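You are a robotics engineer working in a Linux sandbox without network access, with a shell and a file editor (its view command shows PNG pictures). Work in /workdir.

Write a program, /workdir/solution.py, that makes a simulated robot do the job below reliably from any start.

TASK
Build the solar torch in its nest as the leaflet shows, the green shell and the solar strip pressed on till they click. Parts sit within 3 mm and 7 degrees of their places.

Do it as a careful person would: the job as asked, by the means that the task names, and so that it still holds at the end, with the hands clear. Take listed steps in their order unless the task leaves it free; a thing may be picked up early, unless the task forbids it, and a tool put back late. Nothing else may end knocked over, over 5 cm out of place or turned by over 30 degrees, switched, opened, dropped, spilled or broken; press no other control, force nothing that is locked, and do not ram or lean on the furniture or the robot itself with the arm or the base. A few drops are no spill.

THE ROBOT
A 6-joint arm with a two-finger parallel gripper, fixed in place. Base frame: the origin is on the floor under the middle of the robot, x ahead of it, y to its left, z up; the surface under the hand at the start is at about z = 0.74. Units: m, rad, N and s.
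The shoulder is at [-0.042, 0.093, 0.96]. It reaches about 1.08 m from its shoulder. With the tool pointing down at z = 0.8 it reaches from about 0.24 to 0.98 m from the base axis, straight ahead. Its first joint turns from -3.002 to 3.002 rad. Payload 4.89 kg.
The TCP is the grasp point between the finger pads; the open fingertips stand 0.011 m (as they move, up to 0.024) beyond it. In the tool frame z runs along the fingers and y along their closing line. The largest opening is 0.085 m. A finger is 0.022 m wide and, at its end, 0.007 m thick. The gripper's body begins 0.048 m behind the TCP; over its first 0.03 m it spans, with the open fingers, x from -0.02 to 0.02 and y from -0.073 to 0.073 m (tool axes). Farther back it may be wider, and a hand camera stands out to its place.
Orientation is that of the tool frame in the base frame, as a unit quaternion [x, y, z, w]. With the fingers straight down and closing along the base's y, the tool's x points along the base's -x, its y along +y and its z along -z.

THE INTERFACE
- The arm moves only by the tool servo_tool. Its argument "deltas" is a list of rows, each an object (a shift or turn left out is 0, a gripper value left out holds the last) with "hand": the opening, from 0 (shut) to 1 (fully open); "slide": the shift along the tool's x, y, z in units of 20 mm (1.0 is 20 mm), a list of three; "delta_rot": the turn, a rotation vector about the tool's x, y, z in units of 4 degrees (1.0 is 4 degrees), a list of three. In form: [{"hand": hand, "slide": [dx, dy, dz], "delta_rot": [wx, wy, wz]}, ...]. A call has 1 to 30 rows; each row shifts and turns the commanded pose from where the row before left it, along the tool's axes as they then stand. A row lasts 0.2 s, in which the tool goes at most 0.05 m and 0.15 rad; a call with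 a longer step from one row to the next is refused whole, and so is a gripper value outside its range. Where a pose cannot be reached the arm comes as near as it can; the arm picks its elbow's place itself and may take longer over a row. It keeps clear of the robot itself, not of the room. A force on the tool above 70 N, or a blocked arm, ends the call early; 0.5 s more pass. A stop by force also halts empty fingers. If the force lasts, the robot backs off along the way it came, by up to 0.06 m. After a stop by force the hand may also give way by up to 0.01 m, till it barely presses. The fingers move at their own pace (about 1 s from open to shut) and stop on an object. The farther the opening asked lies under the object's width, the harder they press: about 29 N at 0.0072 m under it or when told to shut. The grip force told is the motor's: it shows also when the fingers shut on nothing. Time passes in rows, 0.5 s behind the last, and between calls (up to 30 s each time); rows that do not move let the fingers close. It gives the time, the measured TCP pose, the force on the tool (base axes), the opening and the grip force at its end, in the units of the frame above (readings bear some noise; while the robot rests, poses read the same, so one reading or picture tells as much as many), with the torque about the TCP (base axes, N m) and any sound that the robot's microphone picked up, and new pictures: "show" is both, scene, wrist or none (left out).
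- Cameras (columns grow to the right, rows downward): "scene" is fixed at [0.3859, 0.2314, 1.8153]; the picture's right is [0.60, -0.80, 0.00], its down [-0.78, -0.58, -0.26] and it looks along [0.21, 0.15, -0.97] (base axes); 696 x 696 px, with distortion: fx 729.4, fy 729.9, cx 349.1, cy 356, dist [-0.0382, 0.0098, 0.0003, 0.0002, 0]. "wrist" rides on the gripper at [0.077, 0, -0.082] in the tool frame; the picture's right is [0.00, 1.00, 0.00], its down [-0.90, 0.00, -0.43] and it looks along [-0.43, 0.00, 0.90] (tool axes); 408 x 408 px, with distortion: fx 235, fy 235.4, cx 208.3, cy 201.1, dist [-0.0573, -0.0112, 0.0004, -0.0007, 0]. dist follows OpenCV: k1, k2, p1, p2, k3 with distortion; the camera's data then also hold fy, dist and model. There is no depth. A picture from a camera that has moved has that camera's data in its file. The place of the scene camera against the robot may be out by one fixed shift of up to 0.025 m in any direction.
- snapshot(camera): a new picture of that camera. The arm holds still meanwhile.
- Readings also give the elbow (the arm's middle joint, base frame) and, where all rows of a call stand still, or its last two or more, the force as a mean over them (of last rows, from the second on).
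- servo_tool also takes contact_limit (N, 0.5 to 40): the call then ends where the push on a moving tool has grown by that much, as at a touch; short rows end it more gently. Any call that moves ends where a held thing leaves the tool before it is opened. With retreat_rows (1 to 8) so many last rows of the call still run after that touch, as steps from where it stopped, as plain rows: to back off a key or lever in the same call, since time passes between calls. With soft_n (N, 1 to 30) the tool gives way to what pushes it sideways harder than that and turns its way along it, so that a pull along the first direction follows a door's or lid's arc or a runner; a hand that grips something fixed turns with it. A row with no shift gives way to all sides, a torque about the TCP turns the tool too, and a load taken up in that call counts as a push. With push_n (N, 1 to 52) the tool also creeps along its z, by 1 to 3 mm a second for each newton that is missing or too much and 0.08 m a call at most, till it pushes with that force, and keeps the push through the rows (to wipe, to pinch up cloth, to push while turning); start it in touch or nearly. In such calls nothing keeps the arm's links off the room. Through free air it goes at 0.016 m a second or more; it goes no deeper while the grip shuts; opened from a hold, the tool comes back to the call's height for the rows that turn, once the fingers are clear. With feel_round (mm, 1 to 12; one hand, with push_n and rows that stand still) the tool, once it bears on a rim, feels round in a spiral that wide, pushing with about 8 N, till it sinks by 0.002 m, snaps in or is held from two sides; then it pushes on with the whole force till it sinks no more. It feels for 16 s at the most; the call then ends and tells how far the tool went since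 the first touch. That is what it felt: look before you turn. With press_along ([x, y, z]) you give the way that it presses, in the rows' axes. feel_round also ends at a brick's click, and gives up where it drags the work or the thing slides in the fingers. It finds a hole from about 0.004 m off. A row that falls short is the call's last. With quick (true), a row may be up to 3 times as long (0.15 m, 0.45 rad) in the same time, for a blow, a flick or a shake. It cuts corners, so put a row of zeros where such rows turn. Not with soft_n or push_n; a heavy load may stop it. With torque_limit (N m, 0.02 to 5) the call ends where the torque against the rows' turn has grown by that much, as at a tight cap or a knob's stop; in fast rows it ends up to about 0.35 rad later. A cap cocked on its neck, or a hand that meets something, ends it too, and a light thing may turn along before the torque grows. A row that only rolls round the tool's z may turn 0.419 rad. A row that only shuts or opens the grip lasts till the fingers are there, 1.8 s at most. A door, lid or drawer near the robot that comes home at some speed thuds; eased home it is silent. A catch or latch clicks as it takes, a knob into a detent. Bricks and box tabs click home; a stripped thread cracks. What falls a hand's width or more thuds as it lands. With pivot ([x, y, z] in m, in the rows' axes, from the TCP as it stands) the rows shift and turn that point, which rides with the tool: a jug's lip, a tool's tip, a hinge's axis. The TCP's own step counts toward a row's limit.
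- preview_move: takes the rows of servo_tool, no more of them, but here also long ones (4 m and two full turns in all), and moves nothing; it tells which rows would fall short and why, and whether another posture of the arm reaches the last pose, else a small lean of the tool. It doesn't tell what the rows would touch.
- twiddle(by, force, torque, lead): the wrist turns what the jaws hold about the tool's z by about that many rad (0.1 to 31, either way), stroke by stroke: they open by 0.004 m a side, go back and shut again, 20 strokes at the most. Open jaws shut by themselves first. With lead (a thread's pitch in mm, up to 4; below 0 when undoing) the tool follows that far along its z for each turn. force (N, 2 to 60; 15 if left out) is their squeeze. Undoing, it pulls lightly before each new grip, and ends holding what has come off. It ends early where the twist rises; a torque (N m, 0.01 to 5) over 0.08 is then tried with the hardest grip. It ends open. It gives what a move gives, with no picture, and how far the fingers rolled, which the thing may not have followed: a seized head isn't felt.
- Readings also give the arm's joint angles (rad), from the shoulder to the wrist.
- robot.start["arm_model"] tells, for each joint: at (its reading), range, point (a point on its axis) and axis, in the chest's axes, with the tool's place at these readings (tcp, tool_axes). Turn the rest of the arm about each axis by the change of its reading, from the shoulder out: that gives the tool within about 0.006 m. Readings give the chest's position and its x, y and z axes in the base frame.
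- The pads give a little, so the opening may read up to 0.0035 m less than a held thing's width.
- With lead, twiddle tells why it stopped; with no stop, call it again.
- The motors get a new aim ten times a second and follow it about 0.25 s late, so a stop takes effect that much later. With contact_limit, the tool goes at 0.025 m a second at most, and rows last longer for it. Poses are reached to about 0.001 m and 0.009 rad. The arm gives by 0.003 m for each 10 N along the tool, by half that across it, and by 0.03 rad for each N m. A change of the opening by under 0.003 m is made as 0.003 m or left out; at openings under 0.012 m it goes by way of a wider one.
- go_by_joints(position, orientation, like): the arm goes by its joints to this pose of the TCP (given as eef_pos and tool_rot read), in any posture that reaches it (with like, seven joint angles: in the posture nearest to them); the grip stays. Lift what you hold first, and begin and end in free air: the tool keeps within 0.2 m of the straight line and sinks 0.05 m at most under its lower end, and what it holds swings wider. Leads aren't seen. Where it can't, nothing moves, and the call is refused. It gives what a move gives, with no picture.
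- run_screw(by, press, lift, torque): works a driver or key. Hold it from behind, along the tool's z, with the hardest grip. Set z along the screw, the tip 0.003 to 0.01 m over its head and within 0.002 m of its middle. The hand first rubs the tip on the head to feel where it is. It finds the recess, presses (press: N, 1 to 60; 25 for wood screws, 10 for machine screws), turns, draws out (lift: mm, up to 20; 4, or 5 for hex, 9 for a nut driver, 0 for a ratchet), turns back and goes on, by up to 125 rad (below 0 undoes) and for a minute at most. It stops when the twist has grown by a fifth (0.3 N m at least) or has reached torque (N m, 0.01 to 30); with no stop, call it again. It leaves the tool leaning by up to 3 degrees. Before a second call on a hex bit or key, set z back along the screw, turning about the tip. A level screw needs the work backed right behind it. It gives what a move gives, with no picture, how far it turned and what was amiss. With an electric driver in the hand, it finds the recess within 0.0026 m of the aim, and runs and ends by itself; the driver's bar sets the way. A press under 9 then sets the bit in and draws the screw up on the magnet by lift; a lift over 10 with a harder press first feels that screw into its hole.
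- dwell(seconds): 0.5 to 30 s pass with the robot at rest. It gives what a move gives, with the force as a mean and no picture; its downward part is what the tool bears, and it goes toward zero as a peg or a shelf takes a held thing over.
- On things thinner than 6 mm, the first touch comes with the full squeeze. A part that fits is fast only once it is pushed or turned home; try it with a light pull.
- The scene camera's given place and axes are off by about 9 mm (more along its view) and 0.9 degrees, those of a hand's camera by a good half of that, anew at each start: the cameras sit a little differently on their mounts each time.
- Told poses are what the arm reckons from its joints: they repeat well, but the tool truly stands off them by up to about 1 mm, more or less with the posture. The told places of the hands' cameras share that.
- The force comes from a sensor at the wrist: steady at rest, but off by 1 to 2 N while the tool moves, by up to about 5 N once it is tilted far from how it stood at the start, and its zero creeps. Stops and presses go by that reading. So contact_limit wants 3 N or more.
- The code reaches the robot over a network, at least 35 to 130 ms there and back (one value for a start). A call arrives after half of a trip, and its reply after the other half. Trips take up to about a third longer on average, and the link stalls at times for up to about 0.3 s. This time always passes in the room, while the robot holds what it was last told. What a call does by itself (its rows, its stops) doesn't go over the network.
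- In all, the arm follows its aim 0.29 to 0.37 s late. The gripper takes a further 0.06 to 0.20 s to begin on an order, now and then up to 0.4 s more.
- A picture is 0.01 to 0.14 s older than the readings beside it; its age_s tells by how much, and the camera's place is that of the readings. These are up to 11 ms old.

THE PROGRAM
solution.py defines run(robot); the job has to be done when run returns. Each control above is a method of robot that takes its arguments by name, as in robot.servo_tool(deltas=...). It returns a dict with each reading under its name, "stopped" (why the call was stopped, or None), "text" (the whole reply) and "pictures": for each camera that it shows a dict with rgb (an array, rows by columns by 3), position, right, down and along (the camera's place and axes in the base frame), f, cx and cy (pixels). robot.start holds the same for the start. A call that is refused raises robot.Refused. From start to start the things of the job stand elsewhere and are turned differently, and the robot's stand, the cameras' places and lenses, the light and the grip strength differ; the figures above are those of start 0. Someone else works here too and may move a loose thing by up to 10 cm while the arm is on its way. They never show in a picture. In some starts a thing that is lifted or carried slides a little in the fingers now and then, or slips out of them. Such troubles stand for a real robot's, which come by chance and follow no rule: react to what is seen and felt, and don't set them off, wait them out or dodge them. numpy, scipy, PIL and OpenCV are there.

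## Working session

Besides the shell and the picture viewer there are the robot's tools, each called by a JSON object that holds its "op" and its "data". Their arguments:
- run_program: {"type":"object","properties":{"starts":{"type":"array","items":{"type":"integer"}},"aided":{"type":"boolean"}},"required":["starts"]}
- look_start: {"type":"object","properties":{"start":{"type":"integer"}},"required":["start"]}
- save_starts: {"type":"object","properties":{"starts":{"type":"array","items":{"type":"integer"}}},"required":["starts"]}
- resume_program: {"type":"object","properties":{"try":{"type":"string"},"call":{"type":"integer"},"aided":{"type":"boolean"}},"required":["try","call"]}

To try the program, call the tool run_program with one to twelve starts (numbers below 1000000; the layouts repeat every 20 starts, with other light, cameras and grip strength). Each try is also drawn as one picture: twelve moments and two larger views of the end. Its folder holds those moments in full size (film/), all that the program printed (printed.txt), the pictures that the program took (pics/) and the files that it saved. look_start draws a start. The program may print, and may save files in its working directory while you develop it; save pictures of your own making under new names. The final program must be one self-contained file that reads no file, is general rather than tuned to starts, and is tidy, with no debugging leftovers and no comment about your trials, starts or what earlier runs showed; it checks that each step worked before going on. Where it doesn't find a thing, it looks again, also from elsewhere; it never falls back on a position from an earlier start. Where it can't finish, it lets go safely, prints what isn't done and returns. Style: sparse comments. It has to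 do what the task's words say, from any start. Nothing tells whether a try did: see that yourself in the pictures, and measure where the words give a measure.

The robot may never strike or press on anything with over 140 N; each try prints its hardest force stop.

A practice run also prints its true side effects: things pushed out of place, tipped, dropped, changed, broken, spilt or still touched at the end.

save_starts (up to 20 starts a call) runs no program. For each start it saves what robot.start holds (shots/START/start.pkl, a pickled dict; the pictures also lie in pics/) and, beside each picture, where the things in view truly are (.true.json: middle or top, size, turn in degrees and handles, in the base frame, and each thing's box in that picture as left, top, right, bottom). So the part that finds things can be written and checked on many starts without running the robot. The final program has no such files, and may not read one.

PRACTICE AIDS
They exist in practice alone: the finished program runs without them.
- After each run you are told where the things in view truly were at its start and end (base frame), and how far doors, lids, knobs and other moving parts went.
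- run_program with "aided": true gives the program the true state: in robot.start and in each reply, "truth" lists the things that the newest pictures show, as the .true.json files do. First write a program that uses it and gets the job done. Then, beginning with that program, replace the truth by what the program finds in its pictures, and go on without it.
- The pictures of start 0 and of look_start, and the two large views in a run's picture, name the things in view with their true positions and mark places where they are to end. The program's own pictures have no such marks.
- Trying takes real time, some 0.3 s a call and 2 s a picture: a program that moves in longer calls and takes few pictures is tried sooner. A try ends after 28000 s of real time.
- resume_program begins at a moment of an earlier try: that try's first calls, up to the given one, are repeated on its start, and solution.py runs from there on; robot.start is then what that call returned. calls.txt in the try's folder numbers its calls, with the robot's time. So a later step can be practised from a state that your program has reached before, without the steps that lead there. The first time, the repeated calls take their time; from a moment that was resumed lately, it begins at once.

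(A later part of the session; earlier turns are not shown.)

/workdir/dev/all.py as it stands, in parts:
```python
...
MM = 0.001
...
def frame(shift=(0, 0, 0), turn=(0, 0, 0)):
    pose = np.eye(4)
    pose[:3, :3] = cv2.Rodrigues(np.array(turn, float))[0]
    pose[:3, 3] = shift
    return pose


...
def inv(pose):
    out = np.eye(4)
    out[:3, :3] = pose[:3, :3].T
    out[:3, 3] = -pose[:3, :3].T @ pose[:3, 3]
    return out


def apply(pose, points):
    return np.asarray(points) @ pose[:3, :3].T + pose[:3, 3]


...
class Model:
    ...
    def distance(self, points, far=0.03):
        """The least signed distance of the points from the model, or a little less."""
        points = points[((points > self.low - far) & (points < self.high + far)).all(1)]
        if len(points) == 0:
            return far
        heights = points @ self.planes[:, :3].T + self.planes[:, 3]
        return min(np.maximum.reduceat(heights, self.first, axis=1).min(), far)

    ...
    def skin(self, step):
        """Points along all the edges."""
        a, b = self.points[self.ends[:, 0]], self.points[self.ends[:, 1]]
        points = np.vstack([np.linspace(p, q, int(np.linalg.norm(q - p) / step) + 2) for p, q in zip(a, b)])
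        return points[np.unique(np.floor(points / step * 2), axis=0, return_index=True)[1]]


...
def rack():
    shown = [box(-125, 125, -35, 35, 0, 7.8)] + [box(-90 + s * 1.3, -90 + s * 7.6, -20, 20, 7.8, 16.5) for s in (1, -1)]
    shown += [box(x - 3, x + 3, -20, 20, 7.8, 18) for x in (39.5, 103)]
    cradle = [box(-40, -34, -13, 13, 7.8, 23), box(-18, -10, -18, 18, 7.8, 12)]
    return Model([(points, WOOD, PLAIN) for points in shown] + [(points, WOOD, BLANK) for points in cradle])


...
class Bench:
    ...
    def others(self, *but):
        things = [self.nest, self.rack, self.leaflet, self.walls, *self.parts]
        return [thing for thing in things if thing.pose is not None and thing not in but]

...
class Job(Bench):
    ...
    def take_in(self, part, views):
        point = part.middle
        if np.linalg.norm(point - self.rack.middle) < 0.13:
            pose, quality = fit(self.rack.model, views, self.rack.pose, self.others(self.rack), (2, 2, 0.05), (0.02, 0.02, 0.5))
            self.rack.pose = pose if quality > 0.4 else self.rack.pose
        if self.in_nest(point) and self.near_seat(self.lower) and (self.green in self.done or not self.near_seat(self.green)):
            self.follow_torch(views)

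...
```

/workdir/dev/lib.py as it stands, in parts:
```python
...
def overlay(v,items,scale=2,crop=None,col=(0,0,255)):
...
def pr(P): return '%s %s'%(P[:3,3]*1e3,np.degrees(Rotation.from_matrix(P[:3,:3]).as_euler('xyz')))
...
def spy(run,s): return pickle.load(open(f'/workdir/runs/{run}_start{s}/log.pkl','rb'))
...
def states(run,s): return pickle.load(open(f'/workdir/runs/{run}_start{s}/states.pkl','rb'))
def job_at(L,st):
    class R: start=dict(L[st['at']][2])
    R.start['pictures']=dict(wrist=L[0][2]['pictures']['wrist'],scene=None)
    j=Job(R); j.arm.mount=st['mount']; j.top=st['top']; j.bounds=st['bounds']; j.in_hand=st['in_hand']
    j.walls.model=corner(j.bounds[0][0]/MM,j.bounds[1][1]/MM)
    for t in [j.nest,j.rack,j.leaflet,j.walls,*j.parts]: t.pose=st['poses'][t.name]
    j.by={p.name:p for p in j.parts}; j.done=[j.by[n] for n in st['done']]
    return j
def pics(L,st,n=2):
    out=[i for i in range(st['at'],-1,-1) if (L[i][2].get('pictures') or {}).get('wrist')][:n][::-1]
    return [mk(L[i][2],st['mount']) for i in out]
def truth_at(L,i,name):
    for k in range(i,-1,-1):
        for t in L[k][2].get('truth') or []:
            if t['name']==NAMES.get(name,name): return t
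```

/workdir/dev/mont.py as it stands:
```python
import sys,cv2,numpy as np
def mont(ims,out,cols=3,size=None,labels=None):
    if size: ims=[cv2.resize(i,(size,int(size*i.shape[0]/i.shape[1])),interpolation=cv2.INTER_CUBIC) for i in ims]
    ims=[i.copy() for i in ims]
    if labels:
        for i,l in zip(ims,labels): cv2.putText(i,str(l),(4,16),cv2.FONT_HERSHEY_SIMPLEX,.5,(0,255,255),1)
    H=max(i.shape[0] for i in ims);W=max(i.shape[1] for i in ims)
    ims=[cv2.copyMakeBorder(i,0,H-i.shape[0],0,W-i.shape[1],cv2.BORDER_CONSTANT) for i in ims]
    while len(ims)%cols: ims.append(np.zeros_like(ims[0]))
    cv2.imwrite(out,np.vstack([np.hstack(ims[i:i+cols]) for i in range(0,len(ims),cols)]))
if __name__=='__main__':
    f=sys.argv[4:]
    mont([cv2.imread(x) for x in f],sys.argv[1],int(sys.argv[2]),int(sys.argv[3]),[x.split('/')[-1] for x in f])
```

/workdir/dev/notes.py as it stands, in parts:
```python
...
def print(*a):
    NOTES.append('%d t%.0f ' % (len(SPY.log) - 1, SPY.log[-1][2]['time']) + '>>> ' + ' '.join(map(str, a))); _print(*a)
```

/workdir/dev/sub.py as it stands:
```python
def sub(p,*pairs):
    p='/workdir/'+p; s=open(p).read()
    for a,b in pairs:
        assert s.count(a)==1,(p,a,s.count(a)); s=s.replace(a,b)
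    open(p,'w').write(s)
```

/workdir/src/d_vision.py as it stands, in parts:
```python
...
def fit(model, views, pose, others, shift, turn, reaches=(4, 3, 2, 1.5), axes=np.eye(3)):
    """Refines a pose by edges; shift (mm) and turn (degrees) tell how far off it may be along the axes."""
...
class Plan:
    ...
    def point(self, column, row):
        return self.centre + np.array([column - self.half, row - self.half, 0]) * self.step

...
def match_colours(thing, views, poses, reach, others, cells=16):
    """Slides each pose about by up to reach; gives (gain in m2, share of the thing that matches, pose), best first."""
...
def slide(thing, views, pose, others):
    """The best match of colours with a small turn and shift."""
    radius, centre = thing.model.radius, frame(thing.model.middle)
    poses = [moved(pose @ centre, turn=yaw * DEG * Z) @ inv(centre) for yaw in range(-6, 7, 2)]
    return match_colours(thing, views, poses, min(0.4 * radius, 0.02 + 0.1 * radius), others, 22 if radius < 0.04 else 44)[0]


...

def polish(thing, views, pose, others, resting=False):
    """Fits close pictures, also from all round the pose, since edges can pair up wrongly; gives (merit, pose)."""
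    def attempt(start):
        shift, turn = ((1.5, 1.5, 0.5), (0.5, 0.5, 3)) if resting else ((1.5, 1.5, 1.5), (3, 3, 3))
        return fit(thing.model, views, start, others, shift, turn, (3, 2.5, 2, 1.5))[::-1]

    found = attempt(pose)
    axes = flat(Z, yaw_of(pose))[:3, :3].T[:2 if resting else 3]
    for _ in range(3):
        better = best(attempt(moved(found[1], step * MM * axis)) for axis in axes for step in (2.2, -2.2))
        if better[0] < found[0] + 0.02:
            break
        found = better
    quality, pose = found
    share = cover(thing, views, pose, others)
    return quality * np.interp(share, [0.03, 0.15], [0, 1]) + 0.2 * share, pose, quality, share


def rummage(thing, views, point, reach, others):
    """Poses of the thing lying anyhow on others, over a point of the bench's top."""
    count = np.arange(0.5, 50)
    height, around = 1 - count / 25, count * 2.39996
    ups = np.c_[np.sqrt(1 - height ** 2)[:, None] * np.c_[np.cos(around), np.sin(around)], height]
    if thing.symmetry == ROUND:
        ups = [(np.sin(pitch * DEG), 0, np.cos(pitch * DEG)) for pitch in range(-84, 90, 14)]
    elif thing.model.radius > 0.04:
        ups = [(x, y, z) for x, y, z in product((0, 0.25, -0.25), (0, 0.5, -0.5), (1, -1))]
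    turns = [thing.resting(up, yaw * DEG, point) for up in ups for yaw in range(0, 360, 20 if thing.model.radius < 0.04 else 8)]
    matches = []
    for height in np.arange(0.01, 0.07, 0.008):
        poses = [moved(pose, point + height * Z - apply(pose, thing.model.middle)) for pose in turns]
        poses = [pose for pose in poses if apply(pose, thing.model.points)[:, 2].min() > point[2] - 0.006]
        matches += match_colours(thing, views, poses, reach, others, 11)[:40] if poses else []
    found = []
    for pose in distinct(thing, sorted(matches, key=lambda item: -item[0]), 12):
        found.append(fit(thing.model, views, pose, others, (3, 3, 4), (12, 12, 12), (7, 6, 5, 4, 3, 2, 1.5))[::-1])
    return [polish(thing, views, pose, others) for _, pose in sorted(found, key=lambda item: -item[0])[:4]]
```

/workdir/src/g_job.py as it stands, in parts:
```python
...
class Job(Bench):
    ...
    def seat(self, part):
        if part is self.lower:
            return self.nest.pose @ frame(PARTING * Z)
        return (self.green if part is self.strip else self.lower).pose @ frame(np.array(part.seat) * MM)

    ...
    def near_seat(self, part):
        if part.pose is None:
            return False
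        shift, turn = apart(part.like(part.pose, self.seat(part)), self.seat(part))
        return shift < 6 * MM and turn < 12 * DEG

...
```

```bash
cd /workdir; cat src/g_job.py
```

```text
# ---------------------------------------------------------------- the job

@dataclass
class Grip:
    """The tool's pose on a part that lies at pose, with the part's width and the opening to come with."""

    tool: np.ndarray
    pose: np.ndarray
    width: float
    opening: float

    def at(self, pose):
        return pose @ inv(self.pose) @ self.tool


class Job(Bench):
    def __init__(self, robot):
        super().__init__(robot)
        self.lower, self.lens, self.green, self.strip = (self.parts[i] for i in (0, -3, -2, -1))
        self.pressed = self.green, self.strip
        self.done, self.grip, self.lean = [], None, 0

    def seat(self, part):
        if part is self.lower:
            return self.nest.pose @ frame(PARTING * Z)
        return (self.green if part is self.strip else self.lower).pose @ frame(np.array(part.seat) * MM)

    def seated(self, part):
        """Whether the part lies in its place; for those that are pressed on, whether it is ready for that."""
        seat = self.seat(part)
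        off = inv(seat) @ part.like(part.pose, seat)
        shift = apply(off, part.model.middle) - part.model.middle
        shift[2] -= np.clip(shift[2], 0, (2.7 if part is self.strip else 1) * MM)
        note("off seat", part, shift / MM, turn_of(off) / DEG)
        if part in self.pressed:
            return np.linalg.norm(shift * (1, 0.5, 1)) < 2.5 * MM and np.linalg.norm(turn_of(off) * (0.4, 1, 1)) < 4 * DEG
        return np.linalg.norm(shift) < 2.2 * MM and np.linalg.norm(turn_of(off)) < 6 * DEG

    def near_seat(self, part):
        if part.pose is None:
            return False
        shift, turn = apart(part.like(part.pose, self.seat(part)), self.seat(part))
        return shift < 6 * MM and turn < 12 * DEG

    def in_nest(self, point):
        return (np.abs(apply(inv(self.nest.pose), point)[:2]) < (0.112, 0.05)).all()

    def on_furniture(self, point):
        return any(t.model.distance(apply(inv(t.pose), [(*point[:2], self.top + 0.004)])) < 0 for t in (self.nest, self.rack))

    # ---- looking

    def follow_torch(self, views):
        """The torch shifts a little in the nest, and rocks between two flats."""
        closed = self.green in self.done
        shell, seat, found = self.green if closed else self.lower, self.seat(self.lower), []
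        for y, roll in product((-0.8, 0.8), [self.lean] if closed else (-2.5, 2.5)):
            pose = seat @ frame(y * MM * Y, roll * DEG * X)
            found.append(fit(shell.model, views, pose, self.others(shell, self.lower), (0.5, 0.5, 0.3),
                             (0.02 if closed else 2, 0.1, 0.3), (3, 2, 1.5, 1.5), seat[:3, :3])[::-1])
        quality, pose = best(found)
        note("torch", [f[0] for f in found], (inv(seat) @ pose)[:3, 3] / MM, turn_of(inv(seat) @ pose) / DEG)
        if quality > 0.4:
            shell.pose = self.lower.pose = pose

    def study(self, part):
        """Two close pictures of the part; the lens in the torch shows best from the head's side."""
        point, side = part.middle, 1 if roll_of(self.arm.aim) < 0 else -1
        turn = 0
        if part is self.lens and self.in_nest(point):
            turn = (yaw_of(self.nest.pose) - bearing(point)) / DEG % 360 - 180
        views = [self.look(point, turn + side * change, 0.14 + 0.7 * part.model.radius) for change in (45, -45)]
        note("state", "inspect", part)
        self.take_in(part, views)
        return views

    def take_in(self, part, views):
        point = part.middle
        if np.linalg.norm(point - self.rack.middle) < 0.13:
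            pose, quality = fit(self.rack.model, views, self.rack.pose, self.others(self.rack), (2, 2, 0.05), (0.02, 0.02, 0.5))
            self.rack.pose = pose if quality > 0.4 else self.rack.pose
        if self.in_nest(point) and self.near_seat(self.lower) and (self.green in self.done or not self.near_seat(self.green)):
            self.follow_torch(views)

    def locate(self, part, views):
        """The part's pose near where it was last known; None if it isn't there."""
        others, ground, found = self.others(part), np.r_[part.middle[:2], self.top], []
        if part.foot[2] > self.top + 0.004:
            pose = self.seat(part) if part is not self.lower and self.near_seat(part) else part.pose
            found += [polish(part, views, start, others) for start in (pose, slide(part, views, pose, others)[2])]
        if best(found)[0] < 0.55:
            poses = [item[1] for item in search(part, views, ground, 0.05, others, part.ups, 5)]
            found += [polish(part, views, pose, others, True) for pose in poses[:3] if not self.on_furniture(apply(pose, part.model.middle))]
        if best(found)[0] < 0.55 and min(t.model.distance(apply(inv(t.pose), [ground]), 0.1) for t in others) < 0.06:
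            found += rummage(part, views, ground, 0.045, others)
        note("locate", part, [f[2:] for f in found])
        merit, pose, *_ = best(found)
        return pose if merit > 0.48 else None

    def inspect(self, part):
        """Fixes the part's pose from close by."""
        if part.pose is None:
            self.find([part], self.panorama())
        if part.pose is None:
            raise Trouble("it was not found")
        views = self.study(part)
        pose = self.locate(part, views)
        if pose is None:
            part.refuted.append(part.foot)
            self.find([part], views)
            raise Trouble("it is not where it was")
        part.pose = pose
        note("truth", part)
        return views

    # ---- choosing grips

    def fits(self, part, tool, width):
        """The widest opening with which the hand can come down to that pose, or None."""
        if not (reachable(tool) and reachable(raised(tool, 0.05)) and tool[2, 2] < -0.62 and abs(tool[2, 1]) < 0.4):
            return None
        others = self.others(part, self.lower) if self.near_seat(part) else self.others(part)
        for opening in (width + 14 * MM, width + 9 * MM, width + 5 * MM):
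            if all(self.clearance(raised(tool, h), gap, others, -1.5 * MM) > 1 * MM for h, gap in ((0, width), (0, opening), (0.02, opening))):
                return opening
        return None

    def direct_grip(self, part, pose):
        """A grip with which the part can go from that pose straight to its seat."""
        seat, found = self.seat(part), []
        obstacles = [thing for thing in self.others(part, self.nest, *self.done) if thing is not self.rack]
        for rank, (x, y, z, turn, width) in enumerate(part.grips):
            width *= MM
            for same, flip in product(part.looks_like(pose), (0, 180)):
                local = pointing((x * MM, y * MM, z * MM + tip(width)), (turn + flip) * DEG)
                opening = self.fits(part, same @ local, width)
                if opening and reachable(seat @ local) and self.clearance(seat @ local, opening, obstacles) > 2 * MM:
                    rolls = np.array([roll_of(tool) for tool in (self.arm.aim, same @ local, seat @ local)])
                    cost = rank + 0.2 * np.abs(np.diff(rolls)).sum() - 250 * (opening - width) + 20 * (same @ local)[2, 2]
                    found.append((-cost, Grip(same @ local, same, width, opening)))
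        return best(found)[1]

    def free_spot(self, part):
        """A clear place on the bench, near the front of the nest."""
        spots = sorted(product(np.arange(-0.3, 0.31, 0.03), np.arange(-0.26, -0.09, 0.03)), key=lambda s: np.hypot(s[0], s[1] + 0.1))
        points = [apply(self.nest.pose, (x, y, 0)) for x, y in spots]
        points = [p for p in points if np.linalg.norm((p - SHOULDER)[:2]) > 0.42]

        def room(point):
            least = min(t.model.distance(apply(inv(t.pose), [point + 0.005 * Z]), 0.2) for t in self.others(part))
            return min(least - part.model.radius, 0.05)

        return max(points, key=room)

    def detour(self, part):
        """A grip from any side, and a pose to set the part down in from which it can be taken better."""
        spot = self.free_spot(part)
        rests = [[part.resting(up, yaw * DEG, spot) for yaw in range(0, 360, 15)] for up in part.ups]
        if part.name in RACK_PLACES:
            rests.insert(0, part.looks_like(self.racked(part), True))
        ways = sorted(product((0, 15, -15, 30, -30, 38, -38, 45, -45), (0, 15, -15, 30, -30), (9, 5, 2)),
                      key=lambda w: abs(w[0]) / 30 + abs(w[1]) / 10 - w[2] / 5)
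        grips = []
        for (tilt, skew, depth), (middle, axis, width), same, sign in product(ways, part.holds, part.looks_like(part.pose), (1, -1)):
            y = frame(turn=skew * DEG * Z)[:3, :3] @ same[:3, :3] @ axis * sign
            width = width * MM + abs(np.sin(skew * DEG)) * part.model.radius
            tool = from_axes(apply(same, np.array(middle) * MM), y, unit(y * y[2] - Z)) @ frame(turn=tilt * DEG * Y)
            tool = tool @ frame((depth * MM - tip(width)) * Z)
            opening = abs(y[2]) < 0.4 and self.fits(part, tool, width)
            if opening and gripper(round(opening / MM)).distance(apply(inv(tool) @ same, part.model.skin(3 * MM))) > 0:
                grips.append(Grip(tool, same, width, opening))
        for poses, grip in product(rests, grips):
            for pose in sorted(poses, key=lambda p: abs(roll_of(grip.at(p)) - roll_of(grip.tool))):
                changed = poses is rests[0] or pose[2, :3] @ grip.pose[2, :3] < 0.9 or pose[2, 2] > 0.8
                if changed and self.fits(part, grip.at(pose), grip.width):
                    return grip, pose
        raise Trouble("there is no way to take it")

    # ---- handling

    def holding(self):
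        return 0.5 * self.grip.width < self.arm.gap < self.grip.width + 0.006

    def check_hold(self):
        if not self.holding():
            raise Trouble("it left the fingers")

    def descend(self, tool, limit=5):
        """Goes gently down to the pose or a touch; gives the height left."""
        self.arm.go(tool, step=0.004, contact_limit=limit)
        return self.arm.pose[2, 3] - tool[2, 3]

    def pick(self, part, grip, views):
        self.travel(raised(grip.tool, 0.035), grip.opening, rest=1, show=True)
        view, others = self.arm.view(), self.others(part)
        note("state", "hover", part)
        before = min(fit(part.model, [v], grip.pose, others, (1, 1, 0.1), (0.1, 0.1, 1))[1] for v in views)
        now = fit(part.model, [view], grip.pose, others, (1, 1, 0.1), (0.1, 0.1, 1))
        note("hover", part, before, now[1], (inv(grip.pose) @ now[0])[:3, 3] / MM)
        if now[1] < 0.45 * before:
            raise Trouble("it has been moved")
        if self.descend(grip.tool, 6) > 2.5 * MM:
            raise Trouble("something is in the fingers' way")
        slip = (inv(grip.tool) @ self.arm.pose)[:3, 3] * (1, 0, 1)
        self.arm.hand(0)
        self.grip, self.held, self.in_hand, part.pose = grip, part, frame(-slip) @ inv(grip.tool) @ grip.pose, None
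        note("gripped", part, self.arm.gap / MM, slip / MM, grip.opening / MM)
        self.check_hold()
        self.move(raised(self.arm.aim, 0.025), step=0.013)
        self.check_hold()

    def look_in_hand(self):
        """Follows a slide of the held part, from the newest picture."""
        view, found = self.arm.view(), []
        note("state", "hand", self.held)
        for drop in (0, 3, 6, 9):
            pose = raised(view.tool @ self.in_hand, -drop * MM)
            pose, quality = fit(self.held.model, [view], pose, [], (0.08, 0.03, 2), (0.03, 1, 0.03), axes=view.tool[:3, :3])
            slide = np.linalg.norm(apply(pose, self.held.model.middle) - apply(view.tool @ self.in_hand, self.held.model.middle))
            found.append((quality - 12 * slide, inv(view.tool) @ pose))
        note("in hand", self.held, [(f[0], (f[1] - self.in_hand)[2, 3] / MM) for f in found])
        merit, pose = best(found)
        if merit > 0.25:
            note("slid", (pose - self.in_hand)[:3, 3] / MM, turn_of(pose @ inv(self.in_hand)) / DEG)
            self.in_hand = pose

    def put(self, pose, lead, floor=-1.0):
        """Lowers the held part into its place, feeling about where it catches; floor is the fingertips' limit."""
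        part = self.held
        self.travel(pose @ frame((lead + 0.014) * Z) @ inv(self.in_hand), rest=1, show=True)
        self.check_hold()
        self.look_in_hand()
        note("truth", part)
        for x, y in [(0, 0), (1, 0), (-1, 0), (0, 1), (0, -1), (1, 1), (-1, -1), (1, -1), (-1, 1)]:
            def tool(height):
                return pose @ frame((1.3 * x * MM, 1.3 * y * MM, height)) @ inv(self.in_hand)

            lowest = floor - apply(tool(0), tip(self.arm.gap) * Z)[2]
            self.move(tool(max(lead, lowest) + 4 * MM), step=0.01)
            left = self.descend(tool(max(lowest, -2.5 * MM)), 8 if part is self.lower else 5)
            self.check_hold()
            height = left + max(lowest, -2.5 * MM)
            note("down", part, (x, y), height / MM, lowest / MM, (inv(tool(0)) @ self.arm.pose)[:3, 3] / MM, bool(self.arm.reply["stopped"]))
            if height < max(1.8 * MM + 0.3 * lead, lowest + 1.2 * MM):
                return self.release(pose)
            self.move(raised(self.arm.aim, max(lead - height, 0) + 4 * MM), step=0.01)
        raise Trouble("it does not go in")

    def release(self, pose):
        part, self.held = self.held, None
        part.pose = pose
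        self.arm.hand(max(self.grip.width + 9 * MM, 13 * MM))
        self.move(raised(self.arm.aim, 0.02), step=0.01)

    def press(self, part):
        """Presses the part on with the shut fingers till it clicks, so that the torch ends on a known flat."""
        keel = apply(inv(self.nest.pose) @ self.lower.pose, (-0.0114, 0, -0.017))
        self.lean = 3 if keel[1] > 0 else -3
        spot = (0, -self.lean * MM, 0.039 if part is self.strip else 0.035)
        tools = [self.nest.pose @ frame(keel, self.lean * DEG * X) @ pointing(spot + tip(0) * Z, flip) for flip in (0, np.pi)]
        tool = min(tools, key=lambda t: abs(roll_of(t) - roll_of(self.arm.aim)) - 9 * reachable(t))
        self.travel(raised(tool, 0.012), 0.0, rest=3)
        left = self.descend(raised(tool, -0.006), 4)
        note("touch", left / MM - 6, keel[1] / MM)
        for force in (23, 29, 36):
            if not self.clicked():
                self.arm.go(rest=7, push_n=force, touching=True)
                note("push", force, (inv(tool) @ self.arm.pose)[:3, 3] / MM, self.arm.sounds)
        self.arm.aim = self.arm.pose
        self.move(raised(self.arm.aim, 0.02), step=0.01)
        return self.clicked()

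    def clicked(self):
        return any(word in sound for sound in self.arm.sounds for word in ("snap", "click"))

    def let_go(self):
        """Sets down what is still held, and lifts the hand clear."""
        part = self.held
        if part:
            self.arm.hand(0)
            now = self.arm.pose @ self.in_hand
            middle = apply(now, part.model.middle)
            if self.holding():
                spot = self.free_spot(part)
                pose = moved(now, spot - np.r_[middle[:2], apply(now, part.model.points)[:, 2].min()])
                self.travel(raised(pose @ inv(self.in_hand), 0.02))
                self.descend(raised(pose @ inv(self.in_hand), -0.012))
                self.check_hold()
                self.release(pose)
            else:
                self.held, part.pose = None, part.resting(part.ups[0], yaw_of(now), np.r_[middle[:2], self.top])
        self.arm.go(raised(self.arm.aim, 0.03), step=0.015)

    def step(self, part):
        """Brings the part one step nearer to its place; True once it is there."""
        if part in self.pressed and self.clicked():
            return True
        views = self.inspect(part)
        if self.seated(part):
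            if part not in self.pressed or self.press(part):
                return True
            views = self.inspect(part)
        grip = self.direct_grip(part, part.pose)
        if grip:
            self.pick(part, grip, views)
            self.put(self.seat(part), part.lead * MM, self.seat(part)[2, 3] + (part.floor - part.seat[2]) * MM)
        else:
            grip, pose = self.detour(part)
            note("detour", part, grip.tool[:3, 2], grip.width, pose[2, :3])
            self.pick(part, grip, views)
            self.put(pose, 10 * MM)
        return False

    def install(self, part):
        self.arm.sounds.clear()
        for _ in range(10):
            try:
                if self.step(part):
                    return self.done.append(part)
            except Trouble as trouble:
                print(f"{part.name}: {trouble}")
                self.let_go()
        raise Trouble(f"the {part.name} could not be fitted")

    def check_inside(self):
        """Before the torch is closed: a part may have been nudged while a later one went in."""
        views = self.study(self.lower)
        for part in self.done[1:-1]:
            merit, part.pose, *_ = polish(part, views, self.seat(part), self.others(part))
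            note("check", part, merit)
            if merit < 0.48 or not self.seated(part):
                self.done.remove(part)
                self.install(part)

    def build(self):
        self.survey()
        for part in self.parts:
            if part is self.green:
                self.check_inside()
            if part is self.strip:
                self.study(self.green)
            self.install(part)


def run(robot):
    job = Job(robot)
    try:
        job.build()
        print("The torch is built.")
    except Trouble as trouble:
        print(f"Stopped: {trouble}. Not done:", ", ".join(part.name for part in job.parts if part not in job.done))
    job.rise()
```

```bash
cd /workdir; for f in dev/lib.py dev/notes.py dev/spy.py dev/t_loc.py dev/replay.py dev/x5.py dev/tr.py dev/sub.py; do echo "--- $f"; cat $f; done; ls runs; ls shots | head -30
```

```text
--- dev/lib.py
import sys,pickle,time,glob,json; sys.path.insert(0,'/workdir/dev')
from mont import mont
exec(compile(''.join(open(f).read() for f in sorted(glob.glob('/workdir/src/[a-z]_*.py'))),'/workdir/dev/all.py','exec'))
open('/workdir/dev/all.py','w').write(''.join(open(f).read() for f in sorted(glob.glob('/workdir/src/[a-z]_*.py'))))
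np.set_printoptions(precision=2,suppress=True,linewidth=200)
def load(run): return pickle.load(open(glob.glob(f'/workdir/runs/{run}*/log.pkl')[0],'rb'))
MOUNT0=frame((.0769,0,-.0815),(0,np.radians(-25.51),0))@frame(turn=(0,0,np.pi/2))
FIX0=frame(np.array([1.80,-1.50,10.6])*MM,np.array([-7.3,1.2,-4.4])*MM)
def tool(r): return frame(r['eef_pos'],Rotation.from_quat(r['tool_rot']).as_rotvec())
def mk(r,mount=MOUNT0@FIX0):
    v=View(r['pictures']['wrist'],tool(r),r['finger_gap'],mount); v.rgb=r['pictures']['wrist']['rgb']; return v
def overlay(v,items,scale=2,crop=None,col=(0,0,255)):
    im=cv2.resize((255*(v.rgb[...,::-1]/255.)**.8).astype(np.uint8),None,fx=scale,fy=scale,interpolation=cv2.INTER_CUBIC)
    for m,P in items:
        pts,_=m.outline((inv(P)@v.pose)[:3,3],2.5/235); px=v.project(apply(inv(v.pose)@P,pts))
        for p in px[v.inside(px)]: cv2.circle(im,tuple(np.round(((p+.5)*scale-.5)*16).astype(int)),12,col,-1,cv2.LINE_AA,4)
    if crop is not None:
        c=(v.project(apply(inv(v.pose),[crop[0]]))[0]*scale).astype(int); r=int(crop[1]*scale)
        im=cv2.getRectSubPix(im,(2*r,2*r),tuple(map(float,c)))
    return im
def pr(P): return '%s %s'%(P[:3,3]*1e3,np.degrees(Rotation.from_matrix(P[:3,:3]).as_euler('xyz')))
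TRUTH=pickle.load(open('/workdir/dev/truth.pkl','rb'))
def true_nest(s):
    t=TRUTH[s%20]['round lens']; return flat((*t['centre'][:2],.74),round(t['yaw']/45)*45*DEG)@frame((-.1805,.0396,0))
def spy(run,s): return pickle.load(open(f'/workdir/runs/{run}_start{s}/log.pkl','rb'))
def told(r):
    c=r['pictures']['wrist']; return inv(tool(r))@from_axes(c['position'],unit(np.array(c['down'])),unit(np.array(c['along'])))
NAMES={'lower shell':'lower shell','pin block':'charging pin block','battery':'torch battery','circuit board':'circuit board','switch':'switch block','lamp cup':'lamp cup','lens':'round lens','green shell':'upper shell','solar strip':'solar strip','leaflet':'leaflet'}
def note(*a): pass
def states(run,s): return pickle.load(open(f'/workdir/runs/{run}_start{s}/states.pkl','rb'))
def job_at(L,st):
    class R: start=dict(L[st['at']][2])
    R.start['pictures']=dict(wrist=L[0][2]['pictures']['wrist'],scene=None)
    j=Job(R); j.arm.mount=st['mount']; j.top=st['top']; j.bounds=st['bounds']; j.in_hand=st['in_hand']
    j.walls.model=corner(j.bounds[0][0]/MM,j.bounds[1][1]/MM)
    for t in [j.nest,j.rack,j.leaflet,j.walls,*j.parts]: t.pose=st['poses'][t.name]
    j.by={p.name:p for p in j.parts}; j.done=[j.by[n] for n in st['done']]
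    return j
def pics(L,st,n=2):
    out=[i for i in range(st['at'],-1,-1) if (L[i][2].get('pictures') or {}).get('wrist')][:n][::-1]
    return [mk(L[i][2],st['mount']) for i in out]
def truth_at(L,i,name):
    for k in range(i,-1,-1):
        for t in L[k][2].get('truth') or []:
            if t['name']==NAMES.get(name,name): return t
--- dev/notes.py


_NAMES={'lower shell':'lower shell','pin block':'charging pin block','battery':'torch battery','circuit board':'circuit board','switch':'switch block','lamp cup':'lamp cup','lens':'round lens','green shell':'upper shell','solar strip':'solar strip','leaflet':'leaflet'}
def _fmt(a):
    if isinstance(a, Thing): return a.name
    if isinstance(a, (float, np.floating)): return '%.2f' % a if abs(a) > .8 or a == 0 else ('%.3f' % a).rstrip('0')[:5]
    if isinstance(a, (list, tuple, np.ndarray)): return '[' + ' '.join(_fmt(x) for x in a) + ']'
    return str(a)
NOTES, STATES = [], []
def note(*a):
    import sys
    log = SPY.log
    if a[0] == 'state':
        job = sys._getframe(1).f_locals['self']
        STATES.append(dict(tag=a[1], part=a[2].name, at=len(log) - 1, mount=job.arm.mount.copy(), top=job.top, bounds=job.bounds, done=[p.name for p in job.done], in_hand=job.in_hand,
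                           poses={t.name: t.pose for t in [job.nest, job.rack, job.leaflet, job.walls, *job.parts]}))
        return
    if a[0] in ('truth', 'find'):
        part = a[1]; job = sys._getframe(1).f_locals['self']
        pose = part.pose if part.pose is not None else (job.arm.pose @ job.in_hand if job.held is part else None)
        ts = [t for _, _, r in log[-(1 if a[0] == 'truth' else 12):] for t in r.get('truth') or [] if t['name'] == _NAMES.get(part.name)]
        if ts and pose is not None:
            t = ts[-1]; R = flat(Z, yaw_of(pose))[:3, :3]
            a = a + ('err', (apply(pose, part.model.middle) - t['centre']) @ R / MM, 'yaw %.0f' % ((yaw_of(pose) / DEG - t['yaw'] + 180) % 360 - 180), 'tilt %.0f/%s' % (np.arccos(min(pose[2, 2], 1)) / DEG, t['tilt']))
        elif a[0] == 'truth': return
    NOTES.append('%d t%.0f ' % (len(log) - 1, log[-1][2]['time']) + ' '.join(_fmt(x) for x in a))
_print = print
def print(*a):
    NOTES.append('%d t%.0f ' % (len(SPY.log) - 1, SPY.log[-1][2]['time']) + '>>> ' + ' '.join(map(str, a))); _print(*a)
--- dev/spy.py


import pickle as _pickle, traceback as _traceback
_run = run
class _Spy:
    def __init__(self, robot):
        self._r = robot; self.Refused = robot.Refused; self.log = []
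        self.start = self._keep('start', {}, robot.start)
    def _keep(self, name, kw, reply):
        r = dict(reply)
        if r.get('pictures'): r['pictures'] = {k: v for k, v in r['pictures'].items() if k == 'wrist'}
        self.log.append((name, kw, r))
        out = dict(reply); out.pop('truth', None); return out
    def __getattr__(self, name):
        def call(**kw): return self._keep(name, kw, getattr(self._r, name)(**kw))
        return call
def run(robot):
    global SPY
    SPY = _Spy(robot)
    try: _run(SPY)
    except Exception: print(_traceback.format_exc())
    finally:
        _pickle.dump(SPY.log, open('log.pkl', 'wb')); _pickle.dump(STATES, open('states.pkl', 'wb')); open('notes.txt', 'w').write('\n'.join(NOTES) + '\n')
--- dev/t_loc.py
import sys,lib; from lib import *
def err(L,st,p,pose):
    t=truth_at(L,st['at'],p.name); return (apply(pose,p.model.middle)-t['centre'])@flat(Z,yaw_of(pose))[:3,:3]/MM, (yaw_of(pose)/DEG-t['yaw']+90)%180-90 if p.symmetry else (yaw_of(pose)/DEG-t['yaw']+180)%360-180, np.arccos(min(1,pose[2,0 if p.symmetry==ROUND else 2]))/DEG-t['tilt']
if __name__=='__main__':
  out=[]; lib.note=lambda *a: out.append(a)
  for spec in sys.argv[2:]:
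    run,s=spec.split('/'); L=spy(run,s); lastbad=None
    for st in states(run,s):
        if st['tag']!='inspect': continue
        j=job_at(L,st); p=j.by[st['part']]; vs=pics(L,st); j.lean=3
        if p in j.done and p is not j.lower: continue
        t=truth_at(L,st['at'],p.name); far=np.linalg.norm(p.middle-t['centre'])>.05
        if far and lastbad==p.name: continue
        if far: lastbad=p.name
        t0=time.time(); j.take_in(p,vs); pose=j.locate(p,vs); f=out[-1][2]; dt=time.time()-t0
        if pose is None: bad=not far; txt='none'
        else:
            e,y,ti=err(L,st,p,pose); bad=np.abs(e[:2]).max()>1.9 or abs(e[2])>2.6 or (abs(y)>3 and p.symmetry!=ROUND) or abs(ti)>5; txt='%s %.0f %.0f'%(e,y,ti)
        if bad or sys.argv[1]=='all' or dt>5 or (pose is not None and max(a[0] for a in f)<.56): print(spec,st['at'],p.name[:7],'BAD' if bad else 'ok','far' if far else '',txt,' '.join('%.2f/%.2f'%a for a in f),'%.0fs'%dt,flush=True)
--- dev/replay.py
import sys,os,pickle
run,s=sys.argv[1:3]; stop=int(sys.argv[3]) if len(sys.argv)>3 else 10**9
d=f'/workdir/runs/{run}_start{s}'; L=pickle.load(open(d+'/log.pkl','rb')); st=pickle.load(open(f'/workdir/shots/{int(s)%20}/start.pkl','rb'))
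class R:
    class Refused(Exception): pass
    i=0
    start=dict(L[0][2]); start['pictures']=dict(start['pictures'],scene=st['pictures']['scene'])
    def __getattr__(self,n):
        def call(**kw):
            self.i+=1
            if self.i>stop: raise RuntimeError('stop')
            assert L[self.i][0]==n and len(L[self.i][1].get('deltas',[]))==len(kw.get('deltas',[])),self.i
            return L[self.i][2]
        return call
os.makedirs(f'/tmp/rp{s}',exist_ok=True); os.chdir(f'/tmp/rp{s}')
g={}; exec(compile(open('/workdir/solution.py').read(),'/workdir/solution.py','exec'),g); g['run'](R())
os.system(f'cp states.pkl {d}/; rm log.pkl')
--- dev/x5.py


def run(robot):
    arm = Arm.__new__(Arm); arm.robot, arm.sounds = robot, []; arm.read(robot.start); arm.aim, arm.doubt = arm.pose, Arm.NOISE
    N = flat((0.706, 0.266, 0.74), -45 * DEG)
    def tr(tag):
        r = robot.snapshot(camera='scene'); r2 = robot.snapshot(camera='wrist')
        T = {t['name']: t for t in (r.get('truth') or []) + (r2.get('truth') or [])}
        print(tag, [(n[:5], (apply(inv(N), T[n]['centre']) / MM).round(1).tolist(), T[n]['yaw'], T[n]['tilt']) for n in ('upper shell', 'solar strip') if n in T], arm.sounds)
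    arm.go(moved(arm.aim, N[:3, :3] @ np.array([DX, DY, 0]) * MM))
    arm.go(raised(arm.aim, -5.4 * MM), step=0.004, contact_limit=5); tr('down')
    arm.hand(0.034); arm.go(raised(arm.aim, 0.02), step=0.01); tr('released')
    tool = pointing(apply(N, (-0.0114, DY * MM, 0.0615)) + tip(0) * Z, -45 * DEG)
    if abs(roll_of(tool) - roll_of(arm.aim)) > 1.5: tool = tool @ frame(turn=np.pi * Z)
    arm.go(raised(tool, 0.012), gap=0.0, rest=4)
    arm.go(raised(tool, -0.006), step=0.004, contact_limit=4)
    arm.go(rest=7, push_n=22, touching=True)
    for dx, dy in ((0, 2), (-2, 0), (0, 2), (-1, 2)):
        if not arm.sounds:
            arm.aim = raised(arm.aim, arm.pose[2, 3] - arm.aim[2, 3])
            arm.go(moved(arm.aim, N[:3, :3] @ np.array([dx, dy, 0]) * MM), step=0.0005, rest=3, push_n=24, touching=True); print((inv(N) @ arm.pose)[:3, 3] / MM, arm.reply['ft_force'], arm.reply['stopped']); tr('drag')
    arm.aim = arm.pose; arm.go(raised(arm.aim, 0.03), gap=0.08, rest=4); tr('end')
--- dev/tr.py
import sys; from lib import *
run,s,name=sys.argv[1:4]; L=spy(run,s); last=None; a,b=([int(x) for x in sys.argv[4:6]]+[0,9999][len(sys.argv)-4:]); N=true_nest(int(s))
for i,(n,k,r) in enumerate(L[:b]):
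    for t in r.get('truth') or []:
        if t['name']==NAMES.get(name,name) and i>=a:
            c=(tuple(t['centre']),t['yaw'],t['tilt'])
            if c!=last: print(i,np.round(apply(inv(N),t['centre'])/MM),round(t['yaw']-yaw_of(N)/DEG),t['tilt'],end=' | ')
            last=c
print()
--- dev/sub.py
def sub(p,*pairs):
    p='/workdir/'+p; s=open(p).read()
    for a,b in pairs:
        assert s.count(a)==1,(p,a,s.count(a)); s=s.replace(a,b)
    open(p,'w').write(s)
002_start0
003_start0
004_start0
005_start0
006_start0
007_start0
008_start0
009_start0
009_start1
009_start2
009_start3
009_start4
009_start5
009_start6
009_start7
009_start8
009_start9
010_start0
010_start11
010_start13
010_start14
010_start15
010_start16
010_start18
010_start19
010_start2
010_start3
010_start6
010_start8
011_start0
011_start1
011_start3
011_start4
012_start4
013_start4
014_start4
015_start10
015_start12
015_start2
015_start5
015_start6
015_start7
015_start8
015_start9
0
1
10
11
12
13
14
15
16
17
18
19
2
3
4
5
6
7
8
9
```

View /workdir/start0/pics/000_scene.png

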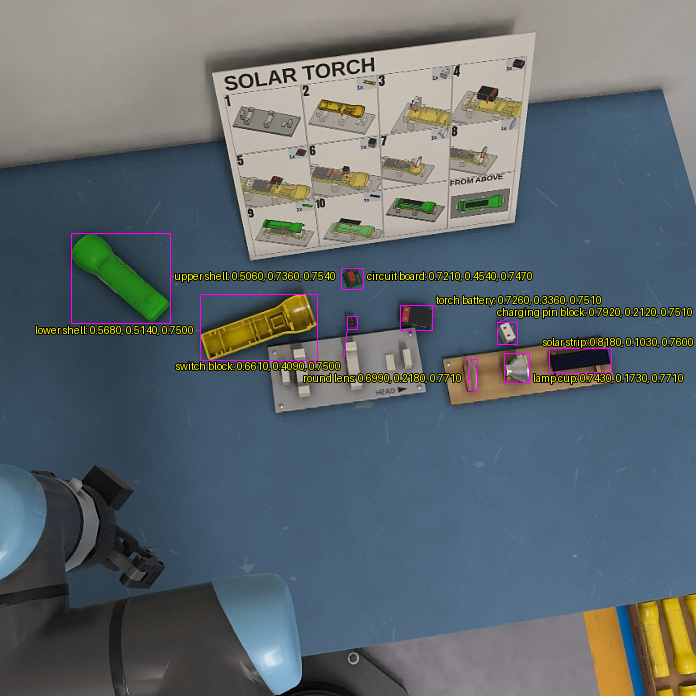

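```bash
cd /workdir; cat > /tmp/e.py <<'EOF'
import sys; sys.path.insert(0,'/workdir/dev')
from sub import sub
sub('src/d_vision.py',
('''def polish(thing, views, pose, others, resting=False):''','''def polish(thing, views, pose, others, resting=False, hops=3):'''),
('''    for _ in range(3):
        better''','''    for _ in range(hops):
        better'''),
('''def rummage(thing, views, point, reach, others):
    """Poses of the thing lying anyhow on others, over a point of the bench's top."""
''','''def rummage(thing, views, point, reach, others):
    """Poses of the thing lying anyhow on others, over a point of the bench's top."""
    def possible(pose, slack):
        points = apply(pose, thing.model.skin(thing.model.radius / 5))
        depths = (t.model.distance(apply(inv(t.pose), points), 0.001) for t in others if not t.model.hollow.any())
        return points[:, 2].min() > point[2] - slack and all(depth > -slack for depth in depths)

'''),
('''        matches += match_colours(thing, views, poses, reach, others, 11)[:40] if poses else []
''','''        matches += [m for m in match_colours(thing, views, poses, reach, others, 11)[:80] if possible(m[2], 3.5 * MM)] if poses else []
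'''),
('''    return [polish(thing, views, pose, others) for _, pose in sorted(found, key=lambda item: -item[0])[:4]]
''','''    found = [polish(thing, views, pose, others) for _, pose in sorted(found, key=lambda item: -item[0])[:4]]
    return [item for item in found if possible(item[1], 3.5 * MM)]
'''))
sub('src/g_job.py',
('''            pose = self.seat(part) if part is not self.lower and self.near_seat(part) else part.pose
            found += [polish(part, views, start, others) for start in (pose, slide(part, views, pose, others)[2])]
''','''            pose = self.seat(part) if part is not self.lower and self.near_seat(part) else part.pose
            found += [polish(part, views, start, others) for start in (pose, slide(part, views, pose, others)[2])]
            if self.near_seat(part):
                # Among the torch's many edges, a match elsewhere has to be clearly better.
                merit, *rest = polish(part, views, pose, others, hops=0)
                found.append((1.15 * merit, *rest))
'''),
('''            self.rack.pose = pose if quality > 0.4 else self.rack.pose
''','''            for thing in [p for p in self.others(self.nest) if quality > 0.4 and self.on_rack(p)]:
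                thing.pose = pose @ inv(before) @ thing.pose
'''),
('''            pose, quality = fit(self.rack.model, views, self.rack.pose, self.others(self.rack), (2, 2, 0.05), (0.02, 0.02, 0.5))
''','''            before = self.rack.pose
            pose, quality = fit(self.rack.model, views, before, self.others(self.rack), (2, 2, 0.05), (0.02, 0.02, 0.5))
'''),
('''    def on_furniture(self, point):''','''    def on_rack(self, thing):
        return (np.abs(apply(inv(self.rack.pose), thing.middle)[:2]) < (0.125, 0.035)).all()

    def on_furniture(self, point):'''))
EOF
python3 /tmp/e.py; (python3 dev/t_loc.py bad 015/2 015/6 015/7 015/9 > /tmp/l1.txt 2>&1 &  python3 dev/t_loc.py bad 015/8 015/10 015/12 015/5 011/4 > /tmp/l2.txt 2>&1; wait); cut -c1-200 /tmp/l1.txt /tmp/l2.txt
```

```text
015/2 13 lower s ok  [-1.61 -0.   -1.05] -0 -0 0.89/0.72 0.72/0.78 0.53/0.72 6s
015/2 26 lower s ok  [-1.14  1.39 -1.11] -0 -0 0.89/0.65 0.89/0.65 0.89/0.65 6s
015/2 117 lamp cu ok  [-1.38  0.6   0.09] 4 -0 0.40/0.50 0.37/0.53 0.34/0.48 0.84/0.47 0.38/0.43 0.37/0.46 10s
015/2 130 lamp cu BAD  [ 1.26  1.55 -1.94] -3 -33 0.39/0.54 0.40/0.55 0.39/0.54 3s
015/6 69 lower s ok  [-0.69  0.56 -1.2 ] 0 0 0.89/0.65 0.89/0.65 0.89/0.65 7s
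015/6 178 lens BAD  [-3.31  0.39  0.13] -49 3 0.73/0.38 0.73/0.38 0.25/0.55 2s
015/6 219 solar s BAD  [ 0.2   0.06 -0.45] 0 7 0.71/0.37 0.73/0.62 0.69/0.49 3s
015/7 26 lower s ok  [ 0.31 -0.42 -2.02] -0 0 0.86/0.65 0.86/0.65 0.86/0.65 5s
015/7 131 lower s ok  [-0.66 -0.43 -1.82] -0 0 0.74/0.13 0.74/0.13 0.74/0.13 5s
015/7 171 solar s BAD  [ 6.71 -1.72  0.5 ] 1 3 0.76/0.57 0.76/0.57 0.73/0.58 3s
015/7 181 solar s BAD  [ 8.13 -1.15  0.56] 1 3 0.77/0.56 0.77/0.56 0.24/0.00 2s
015/7 192 solar s BAD far [-0.05 -0.49 -0.13] -0 8 0.64/0.59 0.35/0.65 0.25/0.62 20s
015/9 27 lower s ok  [ 0.58  0.34 -1.01] -0 -0 0.88/0.65 0.87/0.65 0.88/0.65 8s
015/9 118 lens BAD  [-3.35  0.22  1.54] -54 3 0.60/0.38 0.76/0.22 0.34/0.47 2s
015/8 14 lower s ok  [ 0.46 -0.33 -1.06] 0 0 0.87/0.71 0.67/0.77 0.51/0.71 6s
015/8 27 lower s ok  [-0.29  0.16 -1.56] -0 1 0.83/0.66 0.83/0.66 0.83/0.66 6s
015/8 103 switch ok  [-0.39  0.14  0.71] 1 0 0.54/0.54 0.41/0.53 0.18/0.58 1s
015/8 131 lamp cu BAD  [ 6.75  2.31 -6.71] 8 -22 0.37/0.52 0.36/0.54 0.29/0.48 0.41/0.53 0.41/0.44 0.38/0.49 0.35/0.42 9s
015/8 141 lamp cu ok far none 0.18/0.73 0.16/0.70 0.14/0.64 0.16/0.78 10s
015/10 15 lower s ok  [ 0.45  0.05 -1.62] 0 -0 0.91/0.67 0.52/0.73 0.39/0.71 5s
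015/10 28 lower s ok  [ 1.06 -0.42 -1.61] -0 1 0.85/0.66 0.85/0.66 0.85/0.66 6s
015/10 76 switch ok far none 0.23/0.40 0.18/0.40 0.12/0.12 0.31/0.20 0.26/0.20 0.24/0.21 0.24/0.20 10s
015/10 186 solar s BAD  [12.53 -1.26  0.18] 1 7 0.71/0.57 0.72/0.61 0.68/0.56 2s
015/10 195 solar s ok far none 0.58/0.00 0.59/0.00 19s
015/12 14 lower s ok  [ 0.18  0.11 -0.87] -0 -0 0.83/0.71 0.67/0.76 0.50/0.71 5s
015/12 27 lower s ok  [ 0.03  0.36 -1.3 ] 0 -0 0.86/0.65 0.86/0.65 0.86/0.65 6s
015/12 177 solar s BAD far [-0.38  0.63 -3.68] 0 -161 0.75/0.38 0.75/0.38 5s
015/12 180 solar s BAD  [-0.23  0.97 -3.33] 0 -161 0.73/0.48 0.12/0.36 4s
015/12 183 solar s BAD  [-0.05  0.79 -3.01] 0 -161 0.74/0.50 4s
015/12 186 solar s BAD  [-0.21  0.96 -2.98] 0 -161 0.72/0.48 0.12/0.35 4s
015/12 189 solar s BAD  [-0.39  0.54 -3.49] 0 -161 0.76/0.49 0.14/0.38 4s
015/12 192 solar s BAD  [-0.15  0.65 -3.81] 0 -161 0.74/0.48 0.12/0.35 4s
015/12 195 solar s BAD  [-0.15  0.93 -3.18] 0 -161 0.74/0.48 0.14/0.38 4s
015/12 198 solar s BAD  [-0.03  0.8  -3.58] 0 -161 0.73/0.48 0.13/0.35 4s
011/4 57 battery ok  [-1.01 -0.37 -0.69] 0 1 0.50/0.61 0.46/0.49 0.30/0.52 1s
011/4 88 switch ok far none 0.18/0.00 6s
011/4 188 solar s BAD far [ 1.88 -1.37  2.76] -0 171 0.77/0.61 0.77/0.61 0.41/0.61 12s
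```

```bash
cd /workdir; cat > /tmp/a.py <<'EOF'
import sys; sys.path.insert(0,'/workdir/dev')
import lib; from lib import *
ims=[]
for spec,at in (('015/6',178),('015/9',118),('015/7',129)):
    run,s=spec.split('/'); L=spy(run,s)
    st=[x for x in states(run,s) if x['at']==at and x['tag']=='inspect'][0]
    j=job_at(L,st); p=j.by[st['part']]; vs=pics(L,st); j.take_in(p,vs); seat=j.seat(p); oth=j.others(p)
    t=truth_at(L,at,p.name); print(spec,'true rel seat',apply(inv(seat),t['centre'])/MM,t['tilt'],t['yaw'], 'shell',apply(inv(seat),truth_at(L,at,'lower shell')['centre'])/MM)
    for dx in (-4,-3,-2,-1,0,1,2):
        P,q=fit(p.model,vs,seat@frame(dx*MM*X),oth,(1.5,1.5,1.5),(3,3,3),(3,2.5,2,1.5)); print(dx,pr(inv(seat)@P),'%.2f'%q)
    for v in vs:
        ims.append(overlay(v,[],5,(seat[:3,3],45))); ims.append(overlay(v,[(p.model,seat)],5,(seat[:3,3],45)))
cv2.imwrite('/tmp/o.png',np.vstack([np.hstack(ims[i:i+4]) for i in range(0,12,4)]))
EOF
python3 /tmp/a.py
```

```text
015/6 true rel seat [-0.13 -0.34  0.23] 87 4.0 shell [-77.9   -1.24 -11.85]
-4 [-3.39 -0.06  0.25] [-0.12 -0.56  0.31] 0.75
-3 [-3.38 -0.14  0.24] [-0.08 -0.54  0.43] 0.74
-2 [-0.81  0.19  0.23] [-0.3  -1.67  0.09] 0.71
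-1 [-0.75  0.2   0.24] [-0.35 -1.82  0.03] 0.72
0 [-0.93 -0.04  0.26] [ 0.03  1.84 -0.3 ] 0.25
1 [1.22 0.06 0.29] [-0.13 -0.82 -0.37] 0.33
2 [1.2  0.13 0.15] [-0.11 -0.71 -0.68] 0.33
015/9 true rel seat [-2.1  -0.37 -0.17] 88 9.0 shell [-79.17  -0.24 -12.21]
-4 [-3.17 -0.02  0.74] [-0.24  0.49  0.22] 0.65
-3 [-3.13  0.01  0.79] [-0.19  0.44  0.21] 0.65
-2 [-0.74  0.18  0.25] [-0.01 -2.01 -0.12] 0.61
-1 [-0.71  0.18  0.26] [-0.01 -2.09 -0.09] 0.61
0 [-0.09  0.3   0.12] [0.   1.31 2.21] 0.34
1 [ 1.4   0.35 -0.03] [ 0.06 -2.26 -0.29] 0.32
2 [ 1.61  0.29 -0.08] [-0.05 -2.97 -0.04] 0.35
015/7 true rel seat [0.16 0.5  0.73] 89 -64.0 shell [-77.83   0.14 -11.34]
-4 [-3.47  0.62 -0.18] [-0.05  0.16 -0.44] 0.71
-3 [-3.42  0.58 -0.07] [-0.07  0.22 -0.33] 0.70
-2 [-1.31  0.06  0.95] [ 0.12 -1.85 -1.33] 0.33
-1 [-0.79  0.17  0.17] [ 0.16 -0.57 -0.01] 0.65
0 [-0.75  0.14  0.17] [ 0.14 -0.69 -0.02] 0.64
1 [ 1.04  0.1  -0.43] [-0.07  0.37 -0.26] 0.30
2 [ 1.19  0.2  -0.23] [-0.02  0.1  -0.39] 0.30
```

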